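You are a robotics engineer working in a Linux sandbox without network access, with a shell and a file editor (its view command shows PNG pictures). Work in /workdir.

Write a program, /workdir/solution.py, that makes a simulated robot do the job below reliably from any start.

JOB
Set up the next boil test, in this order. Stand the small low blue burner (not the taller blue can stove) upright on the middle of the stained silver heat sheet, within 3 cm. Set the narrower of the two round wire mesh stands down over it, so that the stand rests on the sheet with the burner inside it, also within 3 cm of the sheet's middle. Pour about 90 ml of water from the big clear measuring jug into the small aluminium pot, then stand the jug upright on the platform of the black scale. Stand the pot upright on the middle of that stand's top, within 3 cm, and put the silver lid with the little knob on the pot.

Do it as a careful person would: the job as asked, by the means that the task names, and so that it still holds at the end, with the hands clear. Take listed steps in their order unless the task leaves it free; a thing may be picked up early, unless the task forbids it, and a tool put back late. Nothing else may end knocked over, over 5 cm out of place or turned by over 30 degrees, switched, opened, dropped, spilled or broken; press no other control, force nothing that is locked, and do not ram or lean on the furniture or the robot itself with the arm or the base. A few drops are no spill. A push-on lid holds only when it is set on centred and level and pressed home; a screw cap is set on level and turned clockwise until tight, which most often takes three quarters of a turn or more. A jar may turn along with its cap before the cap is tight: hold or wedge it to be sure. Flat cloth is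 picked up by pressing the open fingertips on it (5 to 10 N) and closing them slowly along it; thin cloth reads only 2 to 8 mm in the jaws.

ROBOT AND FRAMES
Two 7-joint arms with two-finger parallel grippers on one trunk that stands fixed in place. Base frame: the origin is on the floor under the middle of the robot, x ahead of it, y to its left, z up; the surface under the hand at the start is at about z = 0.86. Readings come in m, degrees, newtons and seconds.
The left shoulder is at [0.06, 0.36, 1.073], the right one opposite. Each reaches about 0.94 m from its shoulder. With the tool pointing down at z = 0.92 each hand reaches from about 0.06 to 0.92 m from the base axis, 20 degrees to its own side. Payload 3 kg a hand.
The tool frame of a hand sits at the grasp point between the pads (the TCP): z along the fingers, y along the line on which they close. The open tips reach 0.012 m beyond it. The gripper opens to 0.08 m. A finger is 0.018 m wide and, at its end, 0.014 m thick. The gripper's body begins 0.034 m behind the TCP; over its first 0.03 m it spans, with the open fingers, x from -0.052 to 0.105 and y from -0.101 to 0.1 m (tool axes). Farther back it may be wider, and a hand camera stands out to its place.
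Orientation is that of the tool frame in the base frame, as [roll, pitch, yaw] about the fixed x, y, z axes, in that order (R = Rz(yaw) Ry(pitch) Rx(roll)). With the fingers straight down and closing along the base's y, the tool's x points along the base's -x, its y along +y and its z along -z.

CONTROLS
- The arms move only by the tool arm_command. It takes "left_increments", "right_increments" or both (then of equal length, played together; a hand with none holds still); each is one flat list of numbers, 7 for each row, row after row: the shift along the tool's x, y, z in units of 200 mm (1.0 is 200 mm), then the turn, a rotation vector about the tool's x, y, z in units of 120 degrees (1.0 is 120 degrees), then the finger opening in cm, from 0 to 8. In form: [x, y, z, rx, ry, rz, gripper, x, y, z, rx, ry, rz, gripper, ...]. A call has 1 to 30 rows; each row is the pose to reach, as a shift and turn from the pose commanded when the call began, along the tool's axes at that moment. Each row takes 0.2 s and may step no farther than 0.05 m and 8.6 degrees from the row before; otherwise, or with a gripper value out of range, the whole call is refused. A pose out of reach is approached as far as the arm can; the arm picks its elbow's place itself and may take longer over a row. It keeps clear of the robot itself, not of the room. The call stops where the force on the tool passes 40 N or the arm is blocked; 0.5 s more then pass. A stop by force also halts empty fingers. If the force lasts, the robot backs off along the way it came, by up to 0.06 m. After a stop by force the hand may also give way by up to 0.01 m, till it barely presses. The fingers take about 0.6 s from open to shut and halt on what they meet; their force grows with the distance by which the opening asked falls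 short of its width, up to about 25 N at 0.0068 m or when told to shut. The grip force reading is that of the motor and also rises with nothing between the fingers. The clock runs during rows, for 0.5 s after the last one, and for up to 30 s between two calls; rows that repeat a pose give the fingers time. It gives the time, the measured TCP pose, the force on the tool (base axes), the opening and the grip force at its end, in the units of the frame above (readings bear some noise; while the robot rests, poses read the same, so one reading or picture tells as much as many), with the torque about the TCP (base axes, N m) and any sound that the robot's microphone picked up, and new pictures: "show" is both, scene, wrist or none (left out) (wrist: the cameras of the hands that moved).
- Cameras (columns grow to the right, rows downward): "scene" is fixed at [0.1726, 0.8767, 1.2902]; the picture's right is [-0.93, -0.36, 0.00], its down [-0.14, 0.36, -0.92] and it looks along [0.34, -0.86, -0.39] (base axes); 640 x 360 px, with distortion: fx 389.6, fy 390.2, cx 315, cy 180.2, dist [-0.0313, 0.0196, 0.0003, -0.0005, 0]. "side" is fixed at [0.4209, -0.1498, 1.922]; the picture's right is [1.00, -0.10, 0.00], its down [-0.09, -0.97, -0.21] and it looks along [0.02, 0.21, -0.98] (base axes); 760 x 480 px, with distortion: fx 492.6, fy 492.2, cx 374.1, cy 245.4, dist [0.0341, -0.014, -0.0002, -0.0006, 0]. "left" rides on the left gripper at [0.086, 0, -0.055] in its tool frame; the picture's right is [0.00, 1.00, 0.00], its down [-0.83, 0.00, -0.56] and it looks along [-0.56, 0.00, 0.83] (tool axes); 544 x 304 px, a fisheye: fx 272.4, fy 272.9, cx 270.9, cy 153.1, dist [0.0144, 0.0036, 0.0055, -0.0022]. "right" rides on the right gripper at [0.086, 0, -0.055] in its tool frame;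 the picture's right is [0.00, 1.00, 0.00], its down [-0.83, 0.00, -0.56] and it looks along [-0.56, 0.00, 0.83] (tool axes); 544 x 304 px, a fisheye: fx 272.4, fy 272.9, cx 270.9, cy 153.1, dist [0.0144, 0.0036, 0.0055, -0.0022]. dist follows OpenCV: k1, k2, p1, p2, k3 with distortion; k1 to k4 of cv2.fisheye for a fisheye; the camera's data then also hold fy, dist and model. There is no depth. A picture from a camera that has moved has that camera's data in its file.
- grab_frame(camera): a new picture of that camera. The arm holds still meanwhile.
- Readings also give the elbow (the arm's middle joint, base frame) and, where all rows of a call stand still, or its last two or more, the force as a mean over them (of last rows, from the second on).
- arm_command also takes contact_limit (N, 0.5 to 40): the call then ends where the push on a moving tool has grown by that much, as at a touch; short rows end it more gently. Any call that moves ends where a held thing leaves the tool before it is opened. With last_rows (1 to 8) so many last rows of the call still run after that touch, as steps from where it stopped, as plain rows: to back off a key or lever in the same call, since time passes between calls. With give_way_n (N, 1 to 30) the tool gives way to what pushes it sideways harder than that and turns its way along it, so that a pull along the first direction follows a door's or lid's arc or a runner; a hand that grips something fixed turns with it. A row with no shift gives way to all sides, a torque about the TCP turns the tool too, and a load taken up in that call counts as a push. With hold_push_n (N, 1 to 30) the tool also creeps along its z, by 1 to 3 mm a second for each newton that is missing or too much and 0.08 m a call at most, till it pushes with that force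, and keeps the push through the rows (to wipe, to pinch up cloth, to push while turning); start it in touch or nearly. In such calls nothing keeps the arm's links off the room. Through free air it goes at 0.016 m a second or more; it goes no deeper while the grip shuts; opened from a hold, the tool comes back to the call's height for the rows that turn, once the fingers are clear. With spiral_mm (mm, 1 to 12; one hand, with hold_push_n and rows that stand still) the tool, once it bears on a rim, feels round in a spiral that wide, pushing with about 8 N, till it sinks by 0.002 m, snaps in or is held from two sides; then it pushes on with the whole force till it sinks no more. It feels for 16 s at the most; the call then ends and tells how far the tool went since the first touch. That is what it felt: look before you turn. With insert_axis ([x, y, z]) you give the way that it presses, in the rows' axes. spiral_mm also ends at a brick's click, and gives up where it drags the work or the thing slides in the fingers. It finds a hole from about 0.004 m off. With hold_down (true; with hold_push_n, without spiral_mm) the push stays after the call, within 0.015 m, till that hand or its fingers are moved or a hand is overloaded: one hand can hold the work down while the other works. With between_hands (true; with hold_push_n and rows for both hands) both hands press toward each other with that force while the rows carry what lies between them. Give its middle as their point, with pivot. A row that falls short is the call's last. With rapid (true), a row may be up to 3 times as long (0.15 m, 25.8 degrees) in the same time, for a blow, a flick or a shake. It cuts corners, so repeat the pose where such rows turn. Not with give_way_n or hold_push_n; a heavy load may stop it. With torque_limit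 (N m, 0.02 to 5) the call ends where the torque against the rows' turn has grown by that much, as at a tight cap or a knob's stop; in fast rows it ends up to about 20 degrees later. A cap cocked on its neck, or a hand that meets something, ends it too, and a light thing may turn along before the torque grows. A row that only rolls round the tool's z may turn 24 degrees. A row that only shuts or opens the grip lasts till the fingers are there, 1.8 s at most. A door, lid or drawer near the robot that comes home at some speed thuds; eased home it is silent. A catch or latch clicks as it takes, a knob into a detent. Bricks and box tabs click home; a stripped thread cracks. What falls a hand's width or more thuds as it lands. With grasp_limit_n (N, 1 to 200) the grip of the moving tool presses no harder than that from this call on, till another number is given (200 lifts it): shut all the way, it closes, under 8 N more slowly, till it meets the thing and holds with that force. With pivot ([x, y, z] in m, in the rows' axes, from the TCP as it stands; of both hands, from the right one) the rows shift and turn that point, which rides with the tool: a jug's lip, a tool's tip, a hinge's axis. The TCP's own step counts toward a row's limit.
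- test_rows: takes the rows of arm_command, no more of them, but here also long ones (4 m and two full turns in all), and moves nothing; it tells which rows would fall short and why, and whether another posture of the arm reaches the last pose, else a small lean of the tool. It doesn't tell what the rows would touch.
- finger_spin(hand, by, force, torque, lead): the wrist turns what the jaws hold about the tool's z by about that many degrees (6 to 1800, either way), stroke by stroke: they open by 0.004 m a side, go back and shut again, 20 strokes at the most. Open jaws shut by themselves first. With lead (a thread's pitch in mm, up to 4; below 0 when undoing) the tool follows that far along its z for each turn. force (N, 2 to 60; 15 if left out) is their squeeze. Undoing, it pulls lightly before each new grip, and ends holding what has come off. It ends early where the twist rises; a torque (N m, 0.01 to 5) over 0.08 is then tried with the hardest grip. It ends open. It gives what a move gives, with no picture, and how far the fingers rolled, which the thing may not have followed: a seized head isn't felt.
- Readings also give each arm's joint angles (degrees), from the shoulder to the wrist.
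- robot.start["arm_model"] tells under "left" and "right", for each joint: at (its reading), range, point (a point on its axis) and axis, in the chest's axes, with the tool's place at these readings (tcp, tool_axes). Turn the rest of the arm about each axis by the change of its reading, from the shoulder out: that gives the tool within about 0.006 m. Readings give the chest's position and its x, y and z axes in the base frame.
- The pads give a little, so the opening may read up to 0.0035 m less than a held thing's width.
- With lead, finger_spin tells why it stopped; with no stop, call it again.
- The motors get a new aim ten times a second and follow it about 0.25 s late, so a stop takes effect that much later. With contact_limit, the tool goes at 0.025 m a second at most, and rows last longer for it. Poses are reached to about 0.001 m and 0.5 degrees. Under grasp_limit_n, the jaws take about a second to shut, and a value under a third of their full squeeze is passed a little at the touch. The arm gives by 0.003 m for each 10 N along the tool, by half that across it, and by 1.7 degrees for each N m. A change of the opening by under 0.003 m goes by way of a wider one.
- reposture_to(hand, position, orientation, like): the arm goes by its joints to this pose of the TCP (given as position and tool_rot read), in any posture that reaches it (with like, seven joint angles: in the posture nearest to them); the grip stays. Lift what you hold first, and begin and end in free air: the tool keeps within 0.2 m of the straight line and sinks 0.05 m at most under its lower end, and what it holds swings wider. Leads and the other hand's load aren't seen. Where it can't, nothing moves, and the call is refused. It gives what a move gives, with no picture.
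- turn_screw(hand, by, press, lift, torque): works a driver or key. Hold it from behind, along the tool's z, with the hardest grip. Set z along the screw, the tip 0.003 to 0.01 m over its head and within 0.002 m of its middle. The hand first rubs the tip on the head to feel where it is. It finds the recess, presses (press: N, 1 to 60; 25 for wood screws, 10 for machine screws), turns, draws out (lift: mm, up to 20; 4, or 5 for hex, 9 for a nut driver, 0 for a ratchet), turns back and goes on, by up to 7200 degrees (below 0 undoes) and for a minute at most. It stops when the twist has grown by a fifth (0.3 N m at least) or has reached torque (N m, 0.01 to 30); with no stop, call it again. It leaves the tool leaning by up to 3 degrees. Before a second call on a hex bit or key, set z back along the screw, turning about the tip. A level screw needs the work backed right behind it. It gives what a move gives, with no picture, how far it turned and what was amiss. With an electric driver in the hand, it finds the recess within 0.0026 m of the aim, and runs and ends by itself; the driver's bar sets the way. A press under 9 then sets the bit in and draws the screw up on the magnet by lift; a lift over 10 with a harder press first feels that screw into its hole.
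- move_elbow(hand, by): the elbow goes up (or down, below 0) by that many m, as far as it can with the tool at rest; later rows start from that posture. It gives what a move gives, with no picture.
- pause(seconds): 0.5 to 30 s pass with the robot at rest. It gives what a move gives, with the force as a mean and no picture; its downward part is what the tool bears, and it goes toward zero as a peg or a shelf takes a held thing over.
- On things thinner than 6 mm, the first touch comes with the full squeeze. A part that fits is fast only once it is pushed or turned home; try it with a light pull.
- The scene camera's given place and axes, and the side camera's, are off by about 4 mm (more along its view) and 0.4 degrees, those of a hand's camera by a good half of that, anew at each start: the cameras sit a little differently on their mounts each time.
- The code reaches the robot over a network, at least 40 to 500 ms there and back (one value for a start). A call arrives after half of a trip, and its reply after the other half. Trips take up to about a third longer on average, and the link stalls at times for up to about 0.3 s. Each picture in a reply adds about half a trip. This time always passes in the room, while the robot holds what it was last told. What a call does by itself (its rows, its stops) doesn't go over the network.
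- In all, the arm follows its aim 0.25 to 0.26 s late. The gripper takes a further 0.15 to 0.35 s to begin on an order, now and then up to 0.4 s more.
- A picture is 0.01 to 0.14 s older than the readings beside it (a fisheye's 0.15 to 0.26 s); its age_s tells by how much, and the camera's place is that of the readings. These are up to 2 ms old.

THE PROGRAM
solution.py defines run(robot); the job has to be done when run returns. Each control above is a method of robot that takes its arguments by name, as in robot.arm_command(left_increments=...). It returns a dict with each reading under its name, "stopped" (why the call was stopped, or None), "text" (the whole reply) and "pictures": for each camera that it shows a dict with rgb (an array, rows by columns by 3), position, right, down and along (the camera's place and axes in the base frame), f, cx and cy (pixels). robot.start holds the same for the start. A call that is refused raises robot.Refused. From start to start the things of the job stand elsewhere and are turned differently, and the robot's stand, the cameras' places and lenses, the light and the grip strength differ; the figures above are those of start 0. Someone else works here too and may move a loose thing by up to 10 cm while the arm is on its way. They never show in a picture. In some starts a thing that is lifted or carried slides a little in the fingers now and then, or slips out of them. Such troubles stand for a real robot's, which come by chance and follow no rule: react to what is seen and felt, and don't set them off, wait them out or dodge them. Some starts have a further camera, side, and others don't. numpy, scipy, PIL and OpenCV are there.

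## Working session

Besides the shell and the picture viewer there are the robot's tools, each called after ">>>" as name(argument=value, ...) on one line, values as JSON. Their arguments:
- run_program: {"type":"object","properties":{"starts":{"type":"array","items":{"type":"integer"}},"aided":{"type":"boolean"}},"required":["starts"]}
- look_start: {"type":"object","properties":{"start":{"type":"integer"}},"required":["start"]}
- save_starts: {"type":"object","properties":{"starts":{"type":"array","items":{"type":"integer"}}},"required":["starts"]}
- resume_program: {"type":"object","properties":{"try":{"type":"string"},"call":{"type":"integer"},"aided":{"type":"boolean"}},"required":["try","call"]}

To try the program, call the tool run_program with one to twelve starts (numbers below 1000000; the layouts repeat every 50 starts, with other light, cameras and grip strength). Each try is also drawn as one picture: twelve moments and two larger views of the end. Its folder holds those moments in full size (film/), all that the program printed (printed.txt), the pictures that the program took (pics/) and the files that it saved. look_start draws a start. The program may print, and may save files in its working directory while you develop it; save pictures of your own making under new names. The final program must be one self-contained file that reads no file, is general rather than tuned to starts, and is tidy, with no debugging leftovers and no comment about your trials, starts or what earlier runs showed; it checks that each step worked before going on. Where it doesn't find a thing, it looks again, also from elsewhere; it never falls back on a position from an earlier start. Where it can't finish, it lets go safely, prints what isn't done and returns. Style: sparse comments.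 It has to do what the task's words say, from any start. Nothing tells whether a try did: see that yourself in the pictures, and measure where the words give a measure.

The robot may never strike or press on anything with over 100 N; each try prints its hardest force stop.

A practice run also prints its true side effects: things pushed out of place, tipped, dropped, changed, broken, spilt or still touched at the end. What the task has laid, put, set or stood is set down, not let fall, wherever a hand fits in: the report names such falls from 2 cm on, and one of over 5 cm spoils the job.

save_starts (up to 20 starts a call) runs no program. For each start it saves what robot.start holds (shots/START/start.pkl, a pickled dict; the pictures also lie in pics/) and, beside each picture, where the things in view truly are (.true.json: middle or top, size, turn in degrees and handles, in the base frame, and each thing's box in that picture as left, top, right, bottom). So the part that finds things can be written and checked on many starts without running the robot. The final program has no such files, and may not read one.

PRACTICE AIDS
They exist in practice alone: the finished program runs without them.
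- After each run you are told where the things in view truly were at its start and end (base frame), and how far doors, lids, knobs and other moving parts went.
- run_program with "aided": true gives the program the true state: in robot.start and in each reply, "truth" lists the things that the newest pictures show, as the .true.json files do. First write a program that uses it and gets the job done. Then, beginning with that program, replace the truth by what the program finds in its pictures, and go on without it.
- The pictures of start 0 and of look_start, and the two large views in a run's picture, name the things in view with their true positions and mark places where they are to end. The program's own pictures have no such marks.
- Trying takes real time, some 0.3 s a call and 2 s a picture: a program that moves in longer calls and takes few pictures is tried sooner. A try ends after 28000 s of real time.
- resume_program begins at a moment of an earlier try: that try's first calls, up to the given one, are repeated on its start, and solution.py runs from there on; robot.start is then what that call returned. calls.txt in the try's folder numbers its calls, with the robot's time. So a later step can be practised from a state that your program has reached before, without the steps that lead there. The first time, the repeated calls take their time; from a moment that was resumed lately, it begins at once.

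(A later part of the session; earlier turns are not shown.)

```bash
cd /workdir; cat > tab.py <<'E'
import json,glob,pickle,numpy as np
def truth(s):
    T={}
    for f in glob.glob(f'shots/{s}/pics/*.true.json'):
        for t in json.load(open(f))['things']:
            T.setdefault(t['name'],t)
    return T
if __name__=='__main__':
    names=set()
    for s in range(40):
        T=truth(s); names|=set(T)
    print(names)
    for n in ['small blue burner','aluminium heat sheet','small mesh pot stand','water jug','aluminium pot','aluminium pot lid','scale platform']:
        print(n)
        for s in range(40):
            t=truth(s).get(n)
            if t: print(' ',s,t.get('centre',t.get('top')),t.get('size'),t.get('yaw'),t.get('tilt'),t.get('foot_top_z'),t.get('handles',''))
E
python3 tab.py
```

```text
{'braided probe lead', 'flat brown burner', 'teaspoon', 'thermometer power button', 'water jug', 'aluminium pot', 'scale platform', 'scale power button', 'small measuring cup', 'small mesh pot stand top', 'green fuel cap', 'enamel mug', 'dark weighing dish', 'lighter trigger', 'kit bin lid', 'black digital scale', 'small blue burner', 'tall blue can stove', 'white bottle cap', 'lid', 'thermometer probe', 'small mesh pot stand', 'silver snuffer cap', 'square mesh trivet', 'scale tare button', 'thermometer unit button', 'clear water bottle', 'aluminium pot lid', 'aluminium heat sheet'}
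small blue burner
  0 [0.442, 0.072, 0.871] [0.049, 0.049, 0.022] -154.0 0 [0.86, 0.882] 
  1 [0.43, 0.164, 0.871] [0.049, 0.049, 0.022] 127.0 0 [0.86, 0.882] 
  2 [0.481, 0.351, 0.871] [0.049, 0.049, 0.022] -38.0 0 [0.86, 0.882] 
  3 [0.405, 0.108, 0.871] [0.049, 0.049, 0.022] -33.0 0 [0.86, 0.882] 
  4 [0.562, 0.327, 0.871] [0.049, 0.049, 0.022] -104.0 0 [0.86, 0.882] 
  5 [0.299, 0.206, 0.871] [0.049, 0.049, 0.022] -141.0 0 [0.86, 0.882] 
  6 [0.388, 0.123, 0.871] [0.049, 0.049, 0.022] -125.0 0 [0.86, 0.882] 
  7 [0.41, 0.103, 0.871] [0.049, 0.049, 0.022] -20.0 0 [0.86, 0.882] 
  8 [0.507, 0.282, 0.871] [0.049, 0.049, 0.022] -43.0 0 [0.86, 0.882] 
  9 [0.433, 0.055, 0.871] [0.049, 0.049, 0.022] 69.0 0 [0.86, 0.882] 
  10 [0.303, 0.056, 0.871] [0.049, 0.049, 0.022] 162.0 0 [0.86, 0.882] 
  11 [0.465, 0.1, 0.871] [0.049, 0.049, 0.022] -113.0 0 [0.86, 0.882] 
  12 [0.481, 0.278, 0.871] [0.049, 0.049, 0.022] 82.0 0 [0.86, 0.882] 
  13 [0.399, 0.296, 0.871] [0.049, 0.049, 0.022] 22.0 0 [0.86, 0.882] 
  14 [0.445, 0.298, 0.871] [0.049, 0.049, 0.022] 120.0 0 [0.86, 0.882] 
  15 [0.419, 0.292, 0.871] [0.049, 0.049, 0.022] -127.0 0 [0.86, 0.882] 
  16 [0.478, 0.283, 0.871] [0.049, 0.049, 0.022] 13.0 0 [0.86, 0.882] 
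  17 [0.434, 0.198, 0.871] [0.049, 0.049, 0.022] -124.0 0 [0.86, 0.882] 
  18 [0.511, 0.127, 0.871] [0.049, 0.049, 0.022] -43.0 0 [0.86, 0.882] 
  19 [0.464, 0.038, 0.871] [0.049, 0.049, 0.022] 20.0 0 [0.86, 0.882] 
  20 [0.348, 0.07, 0.871] [0.049, 0.049, 0.022] -178.0 0 [0.86, 0.882] 
  21 [0.355, 0.279, 0.871] [0.049, 0.049, 0.022] 80.0 0 [0.86, 0.882] 
  22 [0.248, 0.128, 0.871] [0.049, 0.049, 0.022] 56.0 0 [0.86, 0.882] 
  23 [0.357, 0.262, 0.871] [0.049, 0.049, 0.022] 85.0 0 [0.86, 0.882] 
  24 [0.47, 0.196, 0.871] [0.049, 0.049, 0.022] -48.0 0 [0.86, 0.882] 
  25 [0.53, 0.115, 0.871] [0.049, 0.049, 0.022] -112.0 0 [0.86, 0.882] 
  26 [0.285, 0.31, 0.871] [0.049, 0.049, 0.022] -85.0 0 [0.86, 0.882] 
  27 [0.42, 0.134, 0.871] [0.049, 0.049, 0.022] 51.0 0 [0.86, 0.882] 
  28 [0.481, 0.126, 0.871] [0.049, 0.049, 0.022] 105.0 0 [0.86, 0.882] 
  29 [0.419, 0.117, 0.871] [0.049, 0.049, 0.022] 15.0 0 [0.86, 0.882] 
  30 [0.368, 0.128, 0.871] [0.049, 0.049, 0.022] -136.0 0 [0.86, 0.882] 
  31 [0.461, 0.366, 0.871] [0.049, 0.049, 0.022] -5.0 0 [0.86, 0.882] 
  32 [0.337, 0.158, 0.871] [0.049, 0.049, 0.022] 80.0 0 [0.86, 0.882] 
  33 [0.498, 0.276, 0.871] [0.049, 0.049, 0.022] -5.0 0 [0.86, 0.882] 
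  34 [0.473, 0.028, 0.871] [0.049, 0.049, 0.022] -6.0 0 [0.86, 0.882] 
  35 [0.421, 0.154, 0.871] [0.049, 0.049, 0.022] -93.0 0 [0.86, 0.882] 
  36 [0.477, 0.281, 0.871] [0.049, 0.049, 0.022] 49.0 0 [0.86, 0.882] 
  37 [0.367, 0.144, 0.871] [0.049, 0.049, 0.022] -108.0 0 [0.86, 0.882] 
  38 [0.486, 0.241, 0.871] [0.049, 0.049, 0.022] -2.0 0 [0.86, 0.882] 
  39 [0.335, 0.037, 0.871] [0.049, 0.049, 0.022] 95.0 0 [0.86, 0.882] 
aluminium heat sheet
  0 [0.694, 0.179, 0.861] [0.371, 0.238, 0.002] -90.0 0 [0.86, 0.862] 
  1 [0.744, 0.179, 0.861] [0.371, 0.238, 0.002] -90.0 0 [0.86, 0.862] 
  2 [0.694, 0.179, 0.861] [0.371, 0.238, 0.002] -90.0 0 [0.86, 0.862] 
  3 [0.694, 0.179, 0.861] [0.371, 0.238, 0.002] -90.0 0 [0.86, 0.862] 
  4 [0.744, 0.179, 0.861] [0.371, 0.238, 0.002] -90.0 0 [0.86, 0.862] 
  5 [0.644, 0.229, 0.861] [0.371, 0.238, 0.002] -90.0 0 [0.86, 0.862] 
  6 [0.694, 0.13, 0.861] [0.371, 0.238, 0.002] -90.0 0 [0.86, 0.862] 
  7 [0.744, 0.129, 0.861] [0.371, 0.238, 0.002] -90.0 0 [0.86, 0.862] 
  8 [0.694, 0.229, 0.861] [0.371, 0.238, 0.002] -90.0 0 [0.86, 0.862] 
  9 [0.644, 0.129, 0.861] [0.371, 0.238, 0.002] -90.0 0 [0.86, 0.862] 
  10 [0.644, 0.179, 0.861] [0.371, 0.238, 0.002] -90.0 0 [0.86, 0.862] 
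  11 [0.694, 0.23, 0.861] [0.371, 0.238, 0.002] -90.0 0 [0.86, 0.862] 
  12 [0.694, 0.179, 0.861] [0.371, 0.238, 0.002] -90.0 0 [0.86, 0.862] 
  13 [0.694, 0.129, 0.861] [0.371, 0.238, 0.002] -90.0 0 [0.86, 0.862] 
  14 [0.744, 0.23, 0.861] [0.371, 0.238, 0.002] -90.0 0 [0.86, 0.862] 
  15 [0.694, 0.18, 0.861] [0.371, 0.238, 0.002] -90.0 0 [0.86, 0.862] 
  16 [0.694, 0.179, 0.861] [0.371, 0.238, 0.002] -90.0 0 [0.86, 0.862] 
  17 [0.744, 0.13, 0.861] [0.371, 0.238, 0.002] -90.0 0 [0.86, 0.862] 
  18 [0.744, 0.179, 0.861] [0.371, 0.238, 0.002] -90.0 0 [0.86, 0.862] 
  19 [0.694, 0.129, 0.861] [0.371, 0.238, 0.002] -90.0 0 [0.86, 0.862] 
  20 [0.644, 0.179, 0.861] [0.371, 0.238, 0.002] -90.0 0 [0.86, 0.862] 
  21 [0.694, 0.229, 0.861] [0.371, 0.238, 0.002] -90.0 0 [0.86, 0.862] 
  22 [0.594, 0.079, 0.861] [0.371, 0.238, 0.002] -90.0 0 [0.86, 0.862] 
  23 [0.644, 0.23, 0.861] [0.371, 0.238, 0.002] -90.0 0 [0.86, 0.862] 
  24 [0.644, 0.179, 0.861] [0.371, 0.238, 0.002] -90.0 0 [0.86, 0.862] 
  25 [0.744, 0.229, 0.861] [0.371, 0.238, 0.002] -90.0 0 [0.86, 0.862] 
  26 [0.644, 0.179, 0.861] [0.371, 0.238, 0.002] -90.0 0 [0.86, 0.862] 
  27 [0.694, 0.229, 0.861] [0.371, 0.238, 0.002] -90.0 0 [0.86, 0.862] 
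  28 [0.744, 0.23, 0.861] [0.371, 0.238, 0.002] -90.0 0 [0.86, 0.862] 
  29 [0.694, 0.079, 0.861] [0.371, 0.238, 0.002] -90.0 0 [0.86, 0.862] 
  30 [0.694, 0.229, 0.861] [0.371, 0.238, 0.002] -90.0 0 [0.86, 0.862] 
  31 [0.644, 0.179, 0.861] [0.371, 0.238, 0.002] -90.0 0 [0.86, 0.862] 
  32 [0.694, 0.18, 0.861] [0.371, 0.238, 0.002] -90.0 0 [0.86, 0.862] 
  33 [0.694, 0.179, 0.861] [0.371, 0.238, 0.002] -90.0 0 [0.86, 0.862] 
  34 [0.644, 0.18, 0.861] [0.371, 0.238, 0.002] -90.0 0 [0.86, 0.862] 
  35 [0.744, 0.229, 0.861] [0.371, 0.238, 0.002] -90.0 0 [0.86, 0.862] 
  36 [0.694, 0.129, 0.861] [0.371, 0.238, 0.002] -90.0 0 [0.86, 0.862] 
  37 [0.694, 0.23, 0.861] [0.371, 0.238, 0.002] -90.0 0 [0.86, 0.862] 
  38 [0.694, 0.18, 0.861] [0.371, 0.238, 0.002] -90.0 0 [0.86, 0.862] 
  39 [0.694, 0.179, 0.861] [0.371, 0.238, 0.002] -90.0 0 [0.86, 0.862] 
small mesh pot stand
  0 [0.739, 0.218, 0.88] [0.071, 0.056, 0.037] -62.0 0 [0.862, 0.898] 
  1 [0.789, 0.218, 0.88] [0.071, 0.056, 0.037] -62.0 0 [0.862, 0.898] 
  2 [0.739, 0.218, 0.88] [0.071, 0.056, 0.037] -62.0 0 [0.862, 0.898] 
  3 [0.739, 0.218, 0.88] [0.071, 0.056, 0.037] -62.0 0 [0.862, 0.898] 
  4 [0.789, 0.218, 0.88] [0.071, 0.056, 0.037] -62.0 0 [0.862, 0.898] 
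  5 [0.689, 0.268, 0.88] [0.071, 0.056, 0.037] -62.0 0 [0.862, 0.898] 
  6 [0.739, 0.168, 0.88] [0.071, 0.056, 0.037] -62.0 0 [0.862, 0.898] 
  7 [0.789, 0.168, 0.88] [0.071, 0.056, 0.037] -62.0 0 [0.862, 0.898] 
  8 [0.739, 0.268, 0.88] [0.071, 0.056, 0.037] -62.0 0 [0.862, 0.898] 
  9 [0.689, 0.168, 0.88] [0.071, 0.056, 0.037] -62.0 0 [0.862, 0.898] 
  10 [0.689, 0.218, 0.88] [0.071, 0.056, 0.037] -62.0 0 [0.862, 0.898] 
  11 [0.739, 0.268, 0.88] [0.071, 0.056, 0.037] -62.0 0 [0.862, 0.898] 
  12 [0.739, 0.218, 0.88] [0.071, 0.056, 0.037] -62.0 0 [0.862, 0.898] 
  13 [0.739, 0.168, 0.88] [0.071, 0.056, 0.037] -62.0 0 [0.862, 0.898] 
  14 [0.789, 0.268, 0.88] [0.071, 0.056, 0.037] -62.0 0 [0.862, 0.898] 
  15 [0.739, 0.218, 0.88] [0.071, 0.056, 0.037] -62.0 0 [0.862, 0.898] 
  16 [0.739, 0.218, 0.88] [0.071, 0.056, 0.037] -62.0 0 [0.862, 0.898] 
  17 [0.789, 0.168, 0.88] [0.071, 0.056, 0.037] -62.0 0 [0.862, 0.898] 
  18 [0.789, 0.218, 0.88] [0.071, 0.056, 0.037] -62.0 0 [0.862, 0.898] 
  19 [0.739, 0.168, 0.88] [0.071, 0.056, 0.037] -62.0 0 [0.862, 0.898] 
  20 [0.689, 0.218, 0.88] [0.071, 0.056, 0.037] -62.0 0 [0.862, 0.898] 
  21 [0.739, 0.268, 0.88] [0.071, 0.056, 0.037] -62.0 0 [0.862, 0.898] 
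  22 [0.639, 0.118, 0.88] [0.071, 0.056, 0.037] -62.0 0 [0.862, 0.898] 
  23 [0.689, 0.268, 0.88] [0.071, 0.056, 0.037] -62.0 0 [0.862, 0.898] 
  24 [0.689, 0.218, 0.88] [0.071, 0.056, 0.037] -62.0 0 [0.862, 0.898] 
  25 [0.789, 0.268, 0.88] [0.071, 0.056, 0.037] -62.0 0 [0.862, 0.898] 
  26 [0.689, 0.218, 0.88] [0.071, 0.056, 0.037] -62.0 0 [0.862, 0.898] 
  27 [0.739, 0.268, 0.88] [0.071, 0.056, 0.037] -62.0 0 [0.862, 0.898] 
  28 [0.789, 0.268, 0.88] [0.071, 0.056, 0.037] -62.0 0 [0.862, 0.898] 
  29 [0.739, 0.118, 0.88] [0.071, 0.056, 0.037] -62.0 0 [0.862, 0.898] 
  30 [0.739, 0.268, 0.88] [0.071, 0.056, 0.037] -62.0 0 [0.862, 0.898] 
  31 [0.689, 0.218, 0.88] [0.071, 0.056, 0.037] -62.0 0 [0.862, 0.898] 
  32 [0.739, 0.218, 0.88] [0.071, 0.056, 0.037] -62.0 0 [0.862, 0.898] 
  33 [0.739, 0.218, 0.88] [0.071, 0.056, 0.037] -62.0 0 [0.862, 0.898] 
  34 [0.689, 0.218, 0.88] [0.071, 0.056, 0.037] -62.0 0 [0.862, 0.898] 
  35 [0.789, 0.268, 0.88] [0.071, 0.056, 0.037] -62.0 0 [0.862, 0.898] 
  36 [0.739, 0.168, 0.88] [0.071, 0.056, 0.037] -62.0 0 [0.862, 0.898] 
  37 [0.739, 0.268, 0.88] [0.071, 0.056, 0.037] -62.0 0 [0.862, 0.898] 
  38 [0.739, 0.218, 0.88] [0.071, 0.056, 0.037] -62.0 0 [0.862, 0.898] 
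  39 [0.739, 0.218, 0.88] [0.071, 0.056, 0.037] -62.0 0 [0.862, 0.898] 
water jug
  0 [0.54, -0.127, 0.932] [0.173, 0.12, 0.145] 0.0 0 [0.86, 1.005] [[0.62, -0.126, 0.94]]
  1 [0.453, -0.018, 0.932] [0.173, 0.12, 0.145] 64.0 0 [0.86, 1.005] [[0.489, 0.054, 0.94]]
  2 [0.422, -0.027, 0.932] [0.173, 0.12, 0.145] 10.0 0 [0.86, 1.005] [[0.501, -0.013, 0.94]]
  3 [0.403, -0.089, 0.932] [0.173, 0.12, 0.145] -64.0 0 [0.86, 1.005] [[0.438, -0.161, 0.94]]
  4 [0.492, -0.008, 0.932] [0.173, 0.12, 0.145] 127.0 0 [0.86, 1.005] [[0.443, 0.055, 0.94]]
  5 [0.405, -0.025, 0.932] [0.173, 0.12, 0.145] 60.0 0 [0.86, 1.005] [[0.446, 0.044, 0.94]]
  6 [0.462, -0.137, 0.932] [0.173, 0.12, 0.145] 3.0 0 [0.86, 1.005] [[0.542, -0.134, 0.94]]
  7 [0.463, -0.109, 0.932] [0.173, 0.12, 0.145] 56.0 0 [0.86, 1.005] [[0.509, -0.043, 0.94]]
  8 [0.41, 0.091, 0.932] [0.173, 0.12, 0.145] -57.0 0 [0.86, 1.005] [[0.454, 0.024, 0.94]]
  9 [0.383, -0.137, 0.932] [0.173, 0.12, 0.145] -58.0 0 [0.86, 1.005] [[0.425, -0.206, 0.94]]
  10 [0.432, -0.1, 0.932] [0.173, 0.12, 0.145] -95.0 0 [0.86, 1.005] [[0.425, -0.18, 0.94]]
  11 [0.437, -0.078, 0.932] [0.173, 0.12, 0.145] 5.0 0 [0.86, 1.005] [[0.517, -0.071, 0.94]]
  12 [0.393, -0.081, 0.932] [0.173, 0.12, 0.145] 71.0 0 [0.86, 1.005] [[0.42, -0.005, 0.94]]
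  13 [0.43, -0.08, 0.932] [0.173, 0.12, 0.145] 119.0 0 [0.86, 1.005] [[0.391, -0.01, 0.94]]
  14 [0.529, -0.069, 0.932] [0.173, 0.12, 0.145] -175.0 0 [0.86, 1.005] [[0.449, -0.077, 0.94]]
  15 [0.439, -0.107, 0.932] [0.173, 0.12, 0.145] 19.0 0 [0.86, 1.005] [[0.515, -0.082, 0.94]]
  16 [0.466, -0.073, 0.932] [0.173, 0.12, 0.145] -93.0 0 [0.86, 1.005] [[0.463, -0.153, 0.94]]
  17 [0.508, -0.04, 0.932] [0.173, 0.12, 0.145] -48.0 0 [0.86, 1.005] [[0.561, -0.1, 0.94]]
  18 [0.513, -0.112, 0.932] [0.173, 0.12, 0.145] 178.0 0 [0.86, 1.005] [[0.433, -0.108, 0.94]]
  19 [0.39, -0.154, 0.932] [0.173, 0.12, 0.145] -18.0 0 [0.86, 1.005] [[0.466, -0.178, 0.94]]
  20 [0.386, -0.1, 0.932] [0.173, 0.12, 0.145] -160.0 0 [0.86, 1.005] [[0.311, -0.128, 0.94]]
  21 [0.415, 0.089, 0.932] [0.173, 0.12, 0.145] -94.0 0 [0.86, 1.005] [[0.41, 0.009, 0.94]]
  22 [0.36, -0.071, 0.932] [0.173, 0.12, 0.145] -81.0 0 [0.86, 1.005] [[0.372, -0.15, 0.94]]
  23 [0.376, 0.046, 0.932] [0.173, 0.12, 0.145] -107.0 0 [0.86, 1.005] [[0.353, -0.031, 0.94]]
  24 [0.391, -0.043, 0.932] [0.173, 0.12, 0.145] 3.0 0 [0.86, 1.005] [[0.471, -0.04, 0.94]]
  25 [0.562, -0.062, 0.932] [0.173, 0.12, 0.145] -166.0 0 [0.86, 1.005] [[0.484, -0.082, 0.94]]
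  26 [0.359, 0.035, 0.932] [0.173, 0.12, 0.145] -72.0 0 [0.86, 1.005] [[0.384, -0.041, 0.94]]
  27 [0.454, -0.01, 0.932] [0.173, 0.12, 0.145] -175.0 0 [0.86, 1.005] [[0.374, -0.017, 0.94]]
  28 [0.47, -0.003, 0.932] [0.173, 0.12, 0.145] 17.0 0 [0.86, 1.005] [[0.547, 0.021, 0.94]]
  29 [0.39, -0.154, 0.932] [0.173, 0.12, 0.145] -30.0 0 [0.86, 1.005] [[0.459, -0.194, 0.94]]
  30 [0.402, -0.035, 0.932] [0.173, 0.12, 0.145] -45.0 0 [0.86, 1.005] [[0.46, -0.092, 0.94]]
  31 [0.335, -0.113, 0.932] [0.173, 0.12, 0.145] 165.0 0 [0.86, 1.005] [[0.257, -0.093, 0.94]]
  32 [0.403, 0.027, 0.932] [0.173, 0.12, 0.145] -171.0 0 [0.86, 1.005] [[0.323, 0.014, 0.94]]
  33 [0.412, -0.092, 0.932] [0.173, 0.12, 0.145] -168.0 0 [0.86, 1.005] [[0.333, -0.109, 0.94]]
  34 [0.336, -0.005, 0.932] [0.173, 0.12, 0.145] 72.0 0 [0.86, 1.005] [[0.361, 0.071, 0.94]]
  35 [0.534, 0.075, 0.932] [0.173, 0.12, 0.145] 98.0 0 [0.86, 1.005] [[0.523, 0.155, 0.94]]
  36 [0.394, -0.03, 0.932] [0.173, 0.12, 0.145] -152.0 0 [0.86, 1.005] [[0.323, -0.068, 0.94]]
  37 [0.402, -0.071, 0.932] [0.173, 0.12, 0.145] -5.0 0 [0.86, 1.005] [[0.482, -0.078, 0.94]]
  38 [0.409, -0.089, 0.932] [0.173, 0.12, 0.145] 102.0 0 [0.86, 1.005] [[0.393, -0.01, 0.94]]
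  39 [0.473, -0.046, 0.932] [0.173, 0.12, 0.145] 180.0 0 [0.86, 1.005] [[0.393, -0.046, 0.94]]
aluminium pot
  0 [0.711, 0.113, 0.891] [0.068, 0.078, 0.059] -90.0 0 [0.862, 0.92] 
  1 [0.761, 0.113, 0.891] [0.068, 0.078, 0.059] -90.0 0 [0.862, 0.92] 
  2 [0.711, 0.113, 0.891] [0.068, 0.078, 0.059] -90.0 0 [0.862, 0.92] 
  3 [0.711, 0.113, 0.891] [0.068, 0.078, 0.059] -90.0 0 [0.862, 0.92] 
  4 [0.761, 0.113, 0.891] [0.068, 0.078, 0.059] -90.0 0 [0.862, 0.92] 
  5 [0.661, 0.163, 0.891] [0.068, 0.078, 0.059] -90.0 0 [0.862, 0.92] 
  6 [0.711, 0.063, 0.891] [0.068, 0.078, 0.059] -90.0 0 [0.862, 0.92] 
  7 [0.761, 0.063, 0.891] [0.068, 0.078, 0.059] -90.0 0 [0.862, 0.92] 
  8 [0.711, 0.163, 0.891] [0.068, 0.078, 0.059] -90.0 0 [0.862, 0.92] 
  9 [0.661, 0.063, 0.891] [0.068, 0.078, 0.059] -90.0 0 [0.862, 0.92] 
  10 [0.661, 0.113, 0.891] [0.068, 0.078, 0.059] -90.0 0 [0.862, 0.92] 
  11 [0.711, 0.163, 0.891] [0.068, 0.078, 0.059] -90.0 0 [0.862, 0.92] 
  12 [0.711, 0.113, 0.891] [0.068, 0.078, 0.059] -90.0 0 [0.862, 0.92] 
  13 [0.711, 0.063, 0.891] [0.068, 0.078, 0.059] -90.0 0 [0.862, 0.92] 
  14 [0.761, 0.163, 0.891] [0.068, 0.078, 0.059] -90.0 0 [0.862, 0.92] 
  15 [0.711, 0.113, 0.891] [0.068, 0.078, 0.059] -90.0 0 [0.862, 0.92] 
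  16 [0.711, 0.113, 0.891] [0.068, 0.078, 0.059] -90.0 0 [0.862, 0.92] 
  17 [0.761, 0.063, 0.891] [0.068, 0.078, 0.059] -90.0 0 [0.862, 0.92] 
  18 [0.761, 0.113, 0.891] [0.068, 0.078, 0.059] -90.0 0 [0.862, 0.92] 
  19 [0.711, 0.063, 0.891] [0.068, 0.078, 0.059] -90.0 0 [0.862, 0.92] 
  20 [0.661, 0.113, 0.891] [0.068, 0.078, 0.059] -90.0 0 [0.862, 0.92] 
  21 [0.711, 0.163, 0.891] [0.068, 0.078, 0.059] -90.0 0 [0.862, 0.92] 
  22 [0.611, 0.013, 0.891] [0.068, 0.078, 0.059] -90.0 0 [0.862, 0.92] 
  23 [0.661, 0.163, 0.891] [0.068, 0.078, 0.059] -90.0 0 [0.862, 0.92] 
  24 [0.661, 0.113, 0.891] [0.068, 0.078, 0.059] -90.0 0 [0.862, 0.92] 
  25 [0.761, 0.163, 0.891] [0.068, 0.078, 0.059] -90.0 0 [0.862, 0.92] 
  26 [0.661, 0.113, 0.891] [0.068, 0.078, 0.059] -90.0 0 [0.862, 0.92] 
  27 [0.711, 0.163, 0.891] [0.068, 0.078, 0.059] -90.0 0 [0.862, 0.92] 
  28 [0.761, 0.163, 0.891] [0.068, 0.078, 0.059] -90.0 0 [0.862, 0.92] 
  29 [0.711, 0.013, 0.891] [0.068, 0.078, 0.059] -90.0 0 [0.862, 0.92] 
  30 [0.711, 0.163, 0.891] [0.068, 0.078, 0.059] -90.0 0 [0.862, 0.92] 
  31 [0.661, 0.113, 0.891] [0.068, 0.078, 0.059] -90.0 0 [0.862, 0.92] 
  32 [0.711, 0.113, 0.891] [0.068, 0.078, 0.059] -90.0 0 [0.862, 0.92] 
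  33 [0.711, 0.113, 0.891] [0.068, 0.078, 0.059] -90.0 0 [0.862, 0.92] 
  34 [0.661, 0.113, 0.891] [0.068, 0.078, 0.059] -90.0 0 [0.862, 0.92] 
  35 [0.761, 0.163, 0.891] [0.068, 0.078, 0.059] -90.0 0 [0.862, 0.92] 
  36 [0.711, 0.063, 0.891] [0.068, 0.078, 0.059] -90.0 0 [0.862, 0.92] 
  37 [0.711, 0.163, 0.891] [0.068, 0.078, 0.059] -90.0 0 [0.862, 0.92] 
  38 [0.711, 0.113, 0.891] [0.068, 0.078, 0.059] -90.0 0 [0.862, 0.92] 
  39 [0.711, 0.113, 0.891] [0.068, 0.078, 0.059] -90.0 0 [0.862, 0.92] 
aluminium pot lid
  0 [0.382, 0.411, 0.87] [0.067, 0.067, 0.021] 106.0 0 [0.86, 0.881] 
  1 [0.42, 0.322, 0.87] [0.067, 0.067, 0.021] -145.0 0 [0.86, 0.881] 
  2 [0.452, 0.143, 0.87] [0.067, 0.067, 0.021] 33.0 0 [0.86, 0.881] 
  3 [0.436, 0.477, 0.87] [0.067, 0.067, 0.021] -109.0 0 [0.86, 0.881] 
  4 [0.573, 0.445, 0.87] [0.067, 0.067, 0.021] -150.0 0 [0.86, 0.881] 
  5 [0.447, 0.401, 0.87] [0.067, 0.067, 0.021] -19.0 0 [0.86, 0.881] 
  6 [0.462, 0.294, 0.87] [0.067, 0.067, 0.021] -1.0 0 [0.86, 0.881] 
  7 [0.529, 0.414, 0.87] [0.067, 0.067, 0.021] 39.0 0 [0.86, 0.881] 
  8 [0.434, 0.396, 0.87] [0.067, 0.067, 0.021] 88.0 0 [0.86, 0.881] 
  9 [0.452, 0.44, 0.87] [0.067, 0.067, 0.021] 64.0 0 [0.86, 0.881] 
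  10 [0.45, 0.105, 0.87] [0.067, 0.067, 0.021] 148.0 0 [0.86, 0.881] 
  11 [0.474, 0.255, 0.87] [0.067, 0.067, 0.021] -112.0 0 [0.86, 0.881] 
  12 [0.365, 0.138, 0.87] [0.067, 0.067, 0.021] -30.0 0 [0.86, 0.881] 
  13 [0.435, 0.384, 0.87] [0.067, 0.067, 0.021] 70.0 0 [0.86, 0.881] 
  14 [0.403, 0.461, 0.87] [0.067, 0.067, 0.021] -93.0 0 [0.86, 0.881] 
  15 [0.394, 0.088, 0.87] [0.067, 0.067, 0.021] -127.0 0 [0.86, 0.881] 
  16 [0.519, 0.076, 0.87] [0.067, 0.067, 0.021] -84.0 0 [0.86, 0.881] 
  17 [0.414, 0.297, 0.87] [0.067, 0.067, 0.021] 2.0 0 [0.86, 0.881] 
  18 [0.413, 0.194, 0.87] [0.067, 0.067, 0.021] -99.0 0 [0.86, 0.881] 
  19 [0.372, 0.096, 0.87] [0.067, 0.067, 0.021] 32.0 0 [0.86, 0.881] 
  20 [0.31, 0.21, 0.87] [0.067, 0.067, 0.021] 144.0 0 [0.86, 0.881] 
  21 [0.514, 0.395, 0.87] [0.067, 0.067, 0.021] 3.0 0 [0.86, 0.881] 
  22 [0.398, 0.222, 0.87] [0.067, 0.067, 0.021] -179.0 0 [0.86, 0.881] 
  23 [0.404, 0.469, 0.87] [0.067, 0.067, 0.021] 50.0 0 [0.86, 0.881] 
  24 [0.304, 0.277, 0.87] [0.067, 0.067, 0.021] -139.0 0 [0.86, 0.881] 
  25 [0.476, 0.362, 0.87] [0.067, 0.067, 0.021] -37.0 0 [0.86, 0.881] 
  26 [0.464, 0.464, 0.87] [0.067, 0.067, 0.021] -132.0 0 [0.86, 0.881] 
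  27 [0.438, 0.458, 0.87] [0.067, 0.067, 0.021] -8.0 0 [0.86, 0.881] 
  28 [0.446, 0.261, 0.87] [0.067, 0.067, 0.021] -21.0 0 [0.86, 0.881] 
  29 [0.362, 0.276, 0.87] [0.067, 0.067, 0.021] -55.0 0 [0.86, 0.881] 
  30 [0.518, 0.358, 0.87] [0.067, 0.067, 0.021] -160.0 0 [0.86, 0.881] 
  31 [0.405, 0.165, 0.87] [0.067, 0.067, 0.021] 120.0 0 [0.86, 0.881] 
  32 [0.451, 0.46, 0.87] [0.067, 0.067, 0.021] 103.0 0 [0.86, 0.881] 
  33 [0.355, 0.081, 0.87] [0.067, 0.067, 0.021] 43.0 0 [0.86, 0.881] 
  34 [0.457, 0.198, 0.87] [0.067, 0.067, 0.021] -77.0 0 [0.86, 0.881] 
  35 [0.399, 0.239, 0.87] [0.067, 0.067, 0.021] 159.0 0 [0.86, 0.881] 
  36 [0.461, 0.136, 0.87] [0.067, 0.067, 0.021] -84.0 0 [0.86, 0.881] 
  37 [0.524, 0.531, 0.87] [0.067, 0.067, 0.021] 58.0 0 [0.86, 0.881] 
  38 [0.349, 0.118, 0.87] [0.067, 0.067, 0.021] -45.0 0 [0.86, 0.881] 
  39 [0.355, 0.444, 0.87] [0.067, 0.067, 0.021] -120.0 0 [0.86, 0.881] 
scale platform
  0 [0.512, -0.27, 0.878] [0.104, 0.104] -90.0 None None 
  1 [0.562, -0.27, 0.878] [0.104, 0.104] -90.0 None None 
  2 [0.512, -0.27, 0.878] [0.104, 0.104] -90.0 None None 
  3 [0.512, -0.27, 0.878] [0.104, 0.104] -90.0 None None 
  4 [0.562, -0.27, 0.878] [0.104, 0.104] -90.0 None None 
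  5 [0.462, -0.22, 0.878] [0.104, 0.104] -90.0 None None 
  6 [0.512, -0.32, 0.878] [0.104, 0.104] -90.0 None None 
  7 [0.562, -0.32, 0.878] [0.104, 0.104] -90.0 None None 
  8 [0.512, -0.22, 0.878] [0.104, 0.104] -90.0 None None 
  9 [0.462, -0.32, 0.878] [0.104, 0.104] -90.0 None None 
  10 [0.462, -0.27, 0.878] [0.104, 0.104] -90.0 None None 
  11 [0.512, -0.22, 0.878] [0.104, 0.104] -90.0 None None 
  12 [0.512, -0.27, 0.878] [0.104, 0.104] -90.0 None None 
  13 [0.512, -0.32, 0.878] [0.104, 0.104] -90.0 None None 
  14 [0.562, -0.22, 0.878] [0.104, 0.104] -90.0 None None 
  15 [0.512, -0.27, 0.878] [0.104, 0.104] -90.0 None None 
  16 [0.512, -0.27, 0.878] [0.104, 0.104] -90.0 None None 
  17 [0.562, -0.32, 0.878] [0.104, 0.104] -90.0 None None 
  18 [0.562, -0.27, 0.878] [0.104, 0.104] -90.0 None None 
  19 [0.512, -0.32, 0.878] [0.104, 0.104] -90.0 None None 
  20 [0.462, -0.27, 0.878] [0.104, 0.104] -90.0 None None 
  21 [0.512, -0.22, 0.878] [0.104, 0.104] -90.0 None None 
  22 [0.412, -0.37, 0.878] [0.104, 0.104] -90.0 None None 
  23 [0.462, -0.22, 0.878] [0.104, 0.104] -90.0 None None 
  24 [0.462, -0.27, 0.878] [0.104, 0.104] -90.0 None None 
  25 [0.562, -0.22, 0.878] [0.104, 0.104] -90.0 None None 
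  26 [0.462, -0.27, 0.878] [0.104, 0.104] -90.0 None None 
  27 [0.512, -0.22, 0.878] [0.104, 0.104] -90.0 None None 
  28 [0.562, -0.22, 0.878] [0.104, 0.104] -90.0 None None 
  29 [0.512, -0.37, 0.878] [0.104, 0.104] -90.0 None None 
  30 [0.512, -0.22, 0.878] [0.104, 0.104] -90.0 None None 
  31 [0.462, -0.27, 0.878] [0.104, 0.104] -90.0 None None 
  32 [0.512, -0.27, 0.878] [0.104, 0.104] -90.0 None None 
  33 [0.512, -0.27, 0.878] [0.104, 0.104] -90.0 None None 
  34 [0.462, -0.27, 0.878] [0.104, 0.104] -90.0 None None 
  35 [0.562, -0.22, 0.878] [0.104, 0.104] -90.0 None None 
  36 [0.512, -0.32, 0.878] [0.104, 0.104] -90.0 None None 
  37 [0.512, -0.22, 0.878] [0.104, 0.104] -90.0 None None 
  38 [0.512, -0.27, 0.878] [0.104, 0.104] -90.0 None None 
  39 [0.512, -0.27, 0.878] [0.104, 0.104] -90.0 None None 
```

```bash
cd /workdir; cat > t2.py <<'E'
from tab import *
import cv2
S0=np.array(truth(0)['aluminium heat sheet']['centre'])
seen={}
for s in range(40):
    T=truth(s); off=np.array(T['aluminium heat sheet']['centre'])-S0
    for n,t in T.items():
        c=t.get('centre',t.get('top'))
        seen.setdefault(n,[]).append((np.array(c)-off,t))
for n,l in seen.items():
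    a=np.array([x[0] for x in l]); t=l[0][1]
    print(n,len(l),a.min(0).round(3),a.max(0).round(3),t.get('size'),t.get('yaw'),t.get('foot_top_z'))
for s in range(40):
    d=pickle.load(open(f'shots/{s}/start.pkl','rb'))
    P=d['pictures']
    print(s,d['left_position'],d['left_tool_rot'],d['right_position'],d['right_tool_rot'],d['chest position'],[(c,P[c]['position'].round(2).tolist(),P[c]['f'],P[c]['rgb'].shape[:2]) for c in P if c in('scene','side')],P['left']['f'])
ims=[cv2.imread(f'shots/{s}/pics/000_scene.png') for s in range(1,10)]
ims=[cv2.resize(i,(640,360)) for i in ims]
cv2.imwrite('m.png',np.vstack([np.hstack(ims[i:i+3]) for i in (0,3,6)]))
ims=[cv2.imread(f'shots/{s}/pics/000_side.png') for s in range(1,10)]
ims=[cv2.resize(i,(640,404)) for i in ims]
cv2.imwrite('m2.png',np.vstack([np.hstack(ims[i:i+3]) for i in (0,3,6)]))
E
python3 t2.py
```

```text
small blue burner 40 [0.335 0.027 0.871] [0.523 0.366 0.871] [0.049, 0.049, 0.022] -154.0 [0.86, 0.882]
aluminium heat sheet 40 [0.694 0.179 0.861] [0.694 0.179 0.861] [0.371, 0.238, 0.002] -90.0 [0.86, 0.862]
small mesh pot stand 40 [0.739 0.217 0.88 ] [0.739 0.218 0.88 ] [0.071, 0.056, 0.037] -62.0 [0.862, 0.898]
water jug 40 [ 0.385 -0.129  0.932] [0.54  0.041 0.932] [0.173, 0.12, 0.145] 0.0 [0.86, 1.005]
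aluminium pot 40 [0.711 0.112 0.891] [0.711 0.113 0.891] [0.068, 0.078, 0.059] -90.0 [0.862, 0.92]
scale platform 40 [ 0.512 -0.271  0.878] [ 0.512 -0.27   0.878] [0.104, 0.104] -90.0 None
small mesh pot stand top 40 [0.739 0.217 0.898] [0.739 0.218 0.898] [0.07, 0.07] -90.0 None
aluminium pot lid 40 [0.349 0.076 0.87 ] [0.524 0.49  0.87 ] [0.067, 0.067, 0.021] 106.0 [0.86, 0.881]
thermometer probe 33 [0.856 0.071 0.981] [0.856 0.072 0.981] [0.01, 0.01, 0.236] -90.0 [0.863, 1.099]
white bottle cap 36 [ 0.74  -0.196  0.867] [ 0.74  -0.195  0.867] [0.031, 0.031, 0.014] -90.0 [0.86, 0.874]
kit bin lid 24 [ 0.938 -0.076  1.023] [ 0.939 -0.075  1.023] None None None
enamel mug 34 [ 0.7   -0.321  0.9  ] [ 0.7  -0.32  0.9 ] [0.118, 0.086, 0.08] -120.0 [0.86, 0.94]
braided probe lead 7 [0.863 0.061 0.937] [0.863 0.062 0.937] None None None
clear water bottle 5 [0.852 0.078 0.958] [0.852 0.079 0.958] [0.066, 0.065, 0.196] -90.0 [0.86, 1.056]
dark weighing dish 2 [ 0.853 -0.032  0.875] [ 0.853 -0.032  0.875] [0.062, 0.062, 0.029] -90.0 [0.86, 0.889]
thermometer power button 12 [ 0.847 -0.236  0.888] [ 0.847 -0.235  0.888] None None None
black digital scale 33 [ 0.49  -0.271  0.869] [ 0.49  -0.27   0.869] [0.125, 0.17, 0.018] -90.0 [0.86, 0.878]
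scale power button 33 [ 0.432 -0.228  0.876] [ 0.432 -0.227  0.876] None None None
scale tare button 24 [ 0.432 -0.314  0.876] [ 0.432 -0.313  0.876] None None None
teaspoon 20 [ 0.605 -0.351  0.867] [ 0.605 -0.35   0.867] [0.14, 0.029, 0.014] -87.0 [0.86, 0.874]
square mesh trivet 20 [0.695 0.444 0.861] [0.695 0.445 0.861] [0.08, 0.08, 0.002] -82.0 [0.86, 0.862]
small measuring cup 6 [0.795 0.454 0.88 ] [0.795 0.455 0.88 ] [0.041, 0.041, 0.04] -70.0 [0.86, 0.9]
lighter trigger 2 [0.617 0.639 0.881] [0.617 0.64  0.881] None None None
flat brown burner 3 [0.815 0.285 0.867] [0.815 0.285 0.867] [0.065, 0.065, 0.013] -30.0 [0.86, 0.873]
green fuel cap 2 [0.875 0.535 0.984] [0.875 0.535 0.984] [0.029, 0.029, 0.015] -75.0 [0.976, 0.991]
silver snuffer cap 3 [0.849 0.221 0.869] [0.849 0.221 0.869] [0.065, 0.064, 0.019] -90.0 [0.86, 0.879]
tall blue can stove 1 [0.882 0.315 0.885] [0.882 0.315 0.885] [0.069, 0.07, 0.05] -78.0 [0.86, 0.91]
thermometer unit button 3 [ 0.847 -0.265  0.888] [ 0.847 -0.265  0.888] None None None
lid 1 [ 0.91  -0.35   0.967] [ 0.91  -0.35   0.967] [0.082, 0.082, 0.018] -100.0 [0.958, 0.976]
0 [0.5071, 0.2816, 1.2062] [-180.0, 0.0, 180.0] [0.6477, -0.1026, 1.1534] [180.0, 0.0, -180.0] [-0.0001, 0.0001, 1.073] [('scene', [0.17, 0.88, 1.29], 389.6, (360, 640)), ('side', [0.42, -0.15, 1.92], 492.6, (480, 760))] 272.4
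1 [0.4477, 0.2847, 1.2369] [-180.0, 0.0, -180.0] [0.6293, -0.1975, 1.2543] [-180.0, 0.0, -180.0] [0.0001, 0.0, 1.0731] [('scene', [0.91, 0.77, 1.27], 385.3, (360, 640)), ('side', [0.25, -0.04, 1.87], 477.6, (480, 760))] 272.4
2 [0.5291, 0.4101, 1.2354] [180.0, 0.0, -180.0] [0.6334, -0.1767, 1.181] [180.0, 0.0, -180.0] [-0.0, -0.0001, 1.073] [('scene', [0.98, 0.74, 1.31], 436.9, (360, 640)), ('side', [0.2, -0.0, 1.89], 515.1, (480, 760))] 272.4
3 [0.405, 0.3151, 1.1818] [-180.0, 0.0, -180.0] [0.5845, -0.1531, 1.2474] [-180.0, 0.0, 180.0] [-0.0001, 0.0, 1.073] [('scene', [0.74, 0.96, 1.28], 436.2, (360, 640)), ('side', [0.57, 0.14, 1.98], 481.9, (480, 760))] 272.4
4 [0.5788, 0.3463, 1.209] [-180.0, 0.0, 180.0] [0.5336, -0.055, 1.1909] [-180.0, 0.0, 180.0] [0.0, -0.0, 1.073] [('scene', [0.71, -0.83, 1.21], 447.1, (360, 640)), ('side', [0.5, -0.04, 1.97], 474.4, (480, 760))] 272.4
5 [0.3926, 0.3342, 1.2284] [-180.0, 0.0, -180.0] [0.4837, -0.0356, 1.1687] [-180.0, 0.0, 180.0] [-0.0, -0.0001, 1.073] [('scene', [0.32, -0.72, 1.39], 418.0, (360, 640)), ('side', [0.13, -0.24, 2.2], 646.4, (480, 760))] 272.4
6 [0.4411, 0.2891, 1.2462] [180.0, 0.0, -180.0] [0.5352, -0.1626, 1.154] [180.0, 0.0, 180.0] [0.0001, 0.0001, 1.0731] [('scene', [1.07, -0.53, 1.4], 385.3, (360, 640)), ('side', [0.07, -0.06, 2.18], 646.4, (480, 760))] 272.4
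7 [0.4256, 0.2877, 1.2227] [180.0, 0.0, -180.0] [0.6395, -0.1934, 1.2002] [-180.0, 0.0, -180.0] [-0.0, 0.0001, 1.073] [('scene', [1.36, 0.21, 1.32], 441.8, (360, 640)), ('side', [0.36, 0.33, 1.89], 467.7, (480, 760))] 272.4
8 [0.4545, 0.3541, 1.1586] [180.0, 0.0, -180.0] [0.5585, -0.0386, 1.2533] [-180.0, 0.0, 180.0] [-0.0002, -0.0001, 1.073] [('scene', [0.72, 0.91, 1.23], 428.7, (360, 640)), ('side', [0.82, 0.03, 2.25], 646.4, (480, 760))] 272.4
9 [0.6138, 0.2649, 1.1535] [-180.0, 0.0, 180.0] [0.5489, -0.1296, 1.1834] [180.0, 0.0, -180.0] [0.0, -0.0001, 1.0728] [('scene', [0.62, -0.81, 1.33], 422.1, (360, 640)), ('side', [0.34, 0.03, 1.97], 604.0, (480, 760))] 272.4
10 [0.5922, 0.2858, 1.1836] [-179.9, 0.0, 179.9] [0.5914, -0.1834, 1.2421] [-180.0, 0.0, -180.0] [-0.0, 0.0001, 1.0728] [('scene', [1.22, 0.12, 1.3], 435.3, (360, 640)), ('side', [0.28, 0.04, 1.9], 499.7, (480, 760))] 272.4
11 [0.4781, 0.3736, 1.2407] [180.0, 0.0, -180.0] [0.6262, -0.0715, 1.1811] [180.0, 0.0, -180.0] [0.0001, 0.0001, 1.073] [('scene', [0.8, 0.89, 1.18], 399.5, (360, 640)), ('side', [0.32, -0.05, 1.9], 434.6, (480, 760))] 272.4
12 [0.5497, 0.382, 1.2032] [-180.0, 0.0, 180.0] [0.5795, -0.1926, 1.1573] [180.0, 0.0, 180.0] [-0.0001, -0.0001, 1.0729] [('scene', [0.67, 1.21, 1.28], 466.1, (360, 640)), ('side', [0.45, 0.18, 1.9], 476.6, (480, 760))] 272.4
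13 [0.4756, 0.2546, 1.2235] [180.0, 0.0, -180.0] [0.6246, -0.214, 1.2207] [180.0, 0.0, 180.0] [0.0001, -0.0001, 1.0731] [('scene', [0.75, 0.88, 1.19], 466.1, (360, 640)), ('side', [0.73, 0.1, 1.91], 515.0, (480, 760))] 272.4
14 [0.4895, 0.4188, 1.2204] [180.0, 0.0, 180.0] [0.4837, -0.0374, 1.2287] [180.0, 0.0, 180.0] [-0.0, -0.0, 1.073] [('scene', [0.74, 0.95, 1.32], 429.2, (360, 640)), ('side', [0.81, 0.06, 1.91], 494.6, (480, 760))] 272.4
15 [0.5637, 0.3868, 1.1518] [180.0, 0.0, 180.0] [0.5607, -0.1147, 1.1595] [-180.0, 0.0, -180.0] [-0.0, -0.0, 1.073] [('scene', [1.03, 0.69, 1.26], 463.4, (360, 640)), ('side', [0.21, 0.19, 1.85], 450.0, (480, 760))] 272.4
16 [0.5439, 0.378, 1.2053] [-180.0, 0.0, -180.0] [0.5387, -0.0983, 1.1537] [180.0, 0.0, 180.0] [-0.0, 0.0001, 1.073] [('scene', [1.02, -0.69, 1.17], 466.1, (360, 640)), ('side', [0.69, 0.06, 2.26], 646.4, (480, 760))] 272.4
17 [0.5028, 0.2855, 1.2404] [180.0, 0.0, -180.0] [0.6147, -0.1333, 1.158] [180.0, 0.0, 180.0] [-0.0001, -0.0001, 1.073] [('scene', [1.28, 0.27, 1.36], 422.6, (360, 640)), ('side', [0.61, 0.02, 2.26], 642.1, (480, 760))] 272.4
18 [0.5486, 0.3162, 1.1633] [180.0, 0.0, 180.0] [0.5924, -0.1114, 1.2022] [180.0, 0.0, -180.0] [-0.0001, 0.0, 1.073] [('scene', [0.98, -0.7, 1.3], 466.1, (360, 640)), ('side', [0.83, -0.2, 1.84], 556.7, (480, 760))] 272.4
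19 [0.5524, 0.2772, 1.2353] [-180.0, 0.0, -180.0] [0.5007, -0.1403, 1.156] [-180.0, 0.0, -180.0] [-0.0, -0.0001, 1.073] [('scene', [0.75, 0.73, 1.31], 392.0, (360, 640)), ('side', [0.67, 0.04, 1.87], 420.5, (480, 760))] 272.4
20 [0.5689, 0.3958, 1.182] [-180.0, 0.0, -180.0] [0.6683, -0.1367, 1.1746] [-180.0, 0.0, 180.0] [-0.0001, -0.0, 1.0729] [('scene', [0.51, 0.87, 1.3], 404.4, (360, 640)), ('side', [0.18, 0.21, 1.86], 519.1, (480, 760))] 272.4
21 [0.4909, 0.3813, 1.2416] [180.0, 0.0, 180.0] [0.6182, -0.105, 1.211] [-180.0, 0.0, 180.0] [-0.0, -0.0002, 1.0731] [('scene', [0.19, 0.83, 1.39], 390.4, (360, 640)), ('side', [0.34, -0.02, 1.91], 524.8, (480, 760))] 272.4
22 [0.638, 0.2457, 1.2112] [-180.0, 0.0, -180.0] [0.6082, -0.2246, 1.1521] [180.0, 0.0, -180.0] [-0.0002, -0.0001, 1.0729] [('scene', [0.91, 0.63, 1.17], 450.0, (360, 640)), ('side', [0.05, 0.02, 1.89], 461.4, (480, 760))] 272.4
23 [0.4441, 0.3675, 1.2334] [-180.0, 0.0, -180.0] [0.4778, -0.0848, 1.2447] [180.0, 0.0, -180.0] [0.0, -0.0001, 1.073] [('scene', [0.96, -0.61, 1.33], 438.6, (360, 640)), ('side', [0.79, 0.1, 1.91], 527.9, (480, 760))] 272.4
24 [0.5397, 0.3567, 1.1776] [180.0, 0.0, 180.0] [0.6255, -0.1299, 1.1685] [-180.0, 0.0, 180.0] [-0.0001, -0.0001, 1.073] [('scene', [0.81, 0.81, 1.17], 461.3, (360, 640)), ('side', [0.38, 0.19, 1.9], 473.5, (480, 760))] 272.4
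25 [0.4517, 0.3244, 1.2101] [180.0, 0.0, -180.0] [0.6225, -0.096, 1.1771] [-180.0, 0.0, -180.0] [0.0001, -0.0002, 1.0731] [('scene', [1.15, 0.72, 1.27], 466.1, (360, 640)), ('side', [1.06, -0.01, 2.18], 646.4, (480, 760))] 272.4
26 [0.4322, 0.2927, 1.1775] [-180.0, 0.0, 180.0] [0.555, -0.0728, 1.2511] [180.0, 0.0, -180.0] [-0.0, 0.0, 1.0731] [('scene', [1.24, 0.3, 1.37], 440.7, (360, 640)), ('side', [0.25, 0.27, 1.95], 412.5, (480, 760))] 272.4
27 [0.4429, 0.3143, 1.1916] [-180.0, 0.0, 180.0] [0.6173, -0.0862, 1.2236] [-180.0, 0.0, 180.0] [0.0002, 0.0001, 1.0731] [('scene', [1.37, 0.23, 1.27], 466.1, (360, 640)), ('side', [0.16, 0.22, 1.89], 538.4, (480, 760))] 272.4
28 [0.4718, 0.263, 1.1979] [-180.0, 0.0, -180.0] [0.5615, -0.0918, 1.1918] [-180.0, 0.0, 180.0] [-0.0002, 0.0001, 1.0728] [('scene', [0.82, 0.86, 1.31], 393.8, (360, 640)), ('side', [0.73, 0.12, 1.9], 458.2, (480, 760))] 272.4
29 [0.5234, 0.2326, 1.1989] [-180.0, 0.0, -180.0] [0.5704, -0.2083, 1.2352] [180.0, 0.0, 180.0] [-0.0, -0.0, 1.0732] [('scene', [0.33, 0.8, 1.24], 406.8, (360, 640)), ('side', [0.17, 0.08, 1.87], 485.0, (480, 760))] 272.4
30 [0.5537, 0.3872, 1.2267] [180.0, 0.0, 180.0] [0.5916, -0.0665, 1.2538] [180.0, 0.0, -180.0] [-0.0, 0.0001, 1.073] [('scene', [0.85, 0.8, 1.31], 371.3, (360, 640)), ('side', [0.19, 0.12, 1.87], 562.4, (480, 760))] 272.4
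31 [0.5025, 0.2919, 1.1584] [-180.0, 0.0, 180.0] [0.479, -0.0762, 1.2101] [180.0, 0.0, -180.0] [0.0, 0.0001, 1.0731] [('scene', [0.2, 1.18, 1.41], 466.1, (360, 640)), ('side', [0.18, -0.01, 1.88], 443.5, (480, 760))] 272.4
32 [0.449, 0.3409, 1.2047] [180.0, 0.0, -180.0] [0.3323, -0.0496, 1.1747] [-180.0, 0.0, 180.0] [-0.0001, 0.0001, 1.0729] [('scene', [0.97, 0.83, 1.2], 466.1, (360, 640)), ('side', [0.68, 0.09, 1.93], 489.5, (480, 760))] 272.4
33 [0.552, 0.2958, 1.2502] [-180.0, 0.0, -180.0] [0.5187, -0.1846, 1.1801] [180.0, 0.0, 180.0] [-0.0001, -0.0, 1.0729] [('scene', [0.36, -0.77, 1.37], 417.6, (360, 640)), ('side', [0.69, -0.17, 2.24], 646.4, (480, 760))] 272.4
34 [0.4926, 0.3076, 1.2026] [-180.0, 0.0, -180.0] [0.5312, -0.1651, 1.1619] [-180.0, 0.0, -180.0] [-0.0, -0.0001, 1.0729] [('scene', [0.24, -0.76, 1.35], 404.5, (360, 640)), ('side', [0.23, -0.2, 2.21], 646.4, (480, 760))] 272.4
35 [0.4567, 0.2805, 1.2525] [180.0, 0.0, 180.0] [0.612, -0.0915, 1.1836] [180.0, 0.0, 180.0] [0.0001, -0.0, 1.0731] [('scene', [0.21, -0.69, 1.34], 409.4, (360, 640)), ('side', [0.36, -0.05, 2.25], 646.4, (480, 760))] 272.4
36 [0.6253, 0.2909, 1.2536] [180.0, 0.0, -180.0] [0.5681, -0.1861, 1.1697] [-180.0, 0.0, -180.0] [-0.0001, -0.0002, 1.073] [('scene', [0.35, 0.78, 1.31], 400.5, (360, 640)), ('side', [0.66, -0.19, 2.24], 646.4, (480, 760))] 272.4
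37 [0.4775, 0.3502, 1.1637] [-180.0, 0.0, 180.0] [0.4757, -0.0952, 1.2577] [180.0, 0.0, 180.0] [0.0, 0.0001, 1.073] [('scene', [0.8, 0.99, 1.29], 396.0, (360, 640)), ('side', [0.65, 0.16, 1.98], 490.3, (480, 760))] 272.4
38 [0.445, 0.2768, 1.2089] [180.0, 0.0, 180.0] [0.5799, -0.1175, 1.2109] [-180.0, 0.0, -180.0] [-0.0001, -0.0001, 1.0731] [('scene', [0.78, 0.82, 1.19], 431.7, (360, 640)), ('side', [0.35, -0.07, 1.89], 415.3, (480, 760))] 272.4
39 [0.5386, 0.3378, 1.1976] [180.0, 0.0, 180.0] [0.6567, -0.2223, 1.1601] [180.0, 0.0, -180.0] [-0.0001, 0.0, 1.0729] [('scene', [0.47, -0.75, 1.4], 410.5, (360, 640)), ('side', [0.23, -0.0, 1.92], 435.8, (480, 760))] 272.4
```

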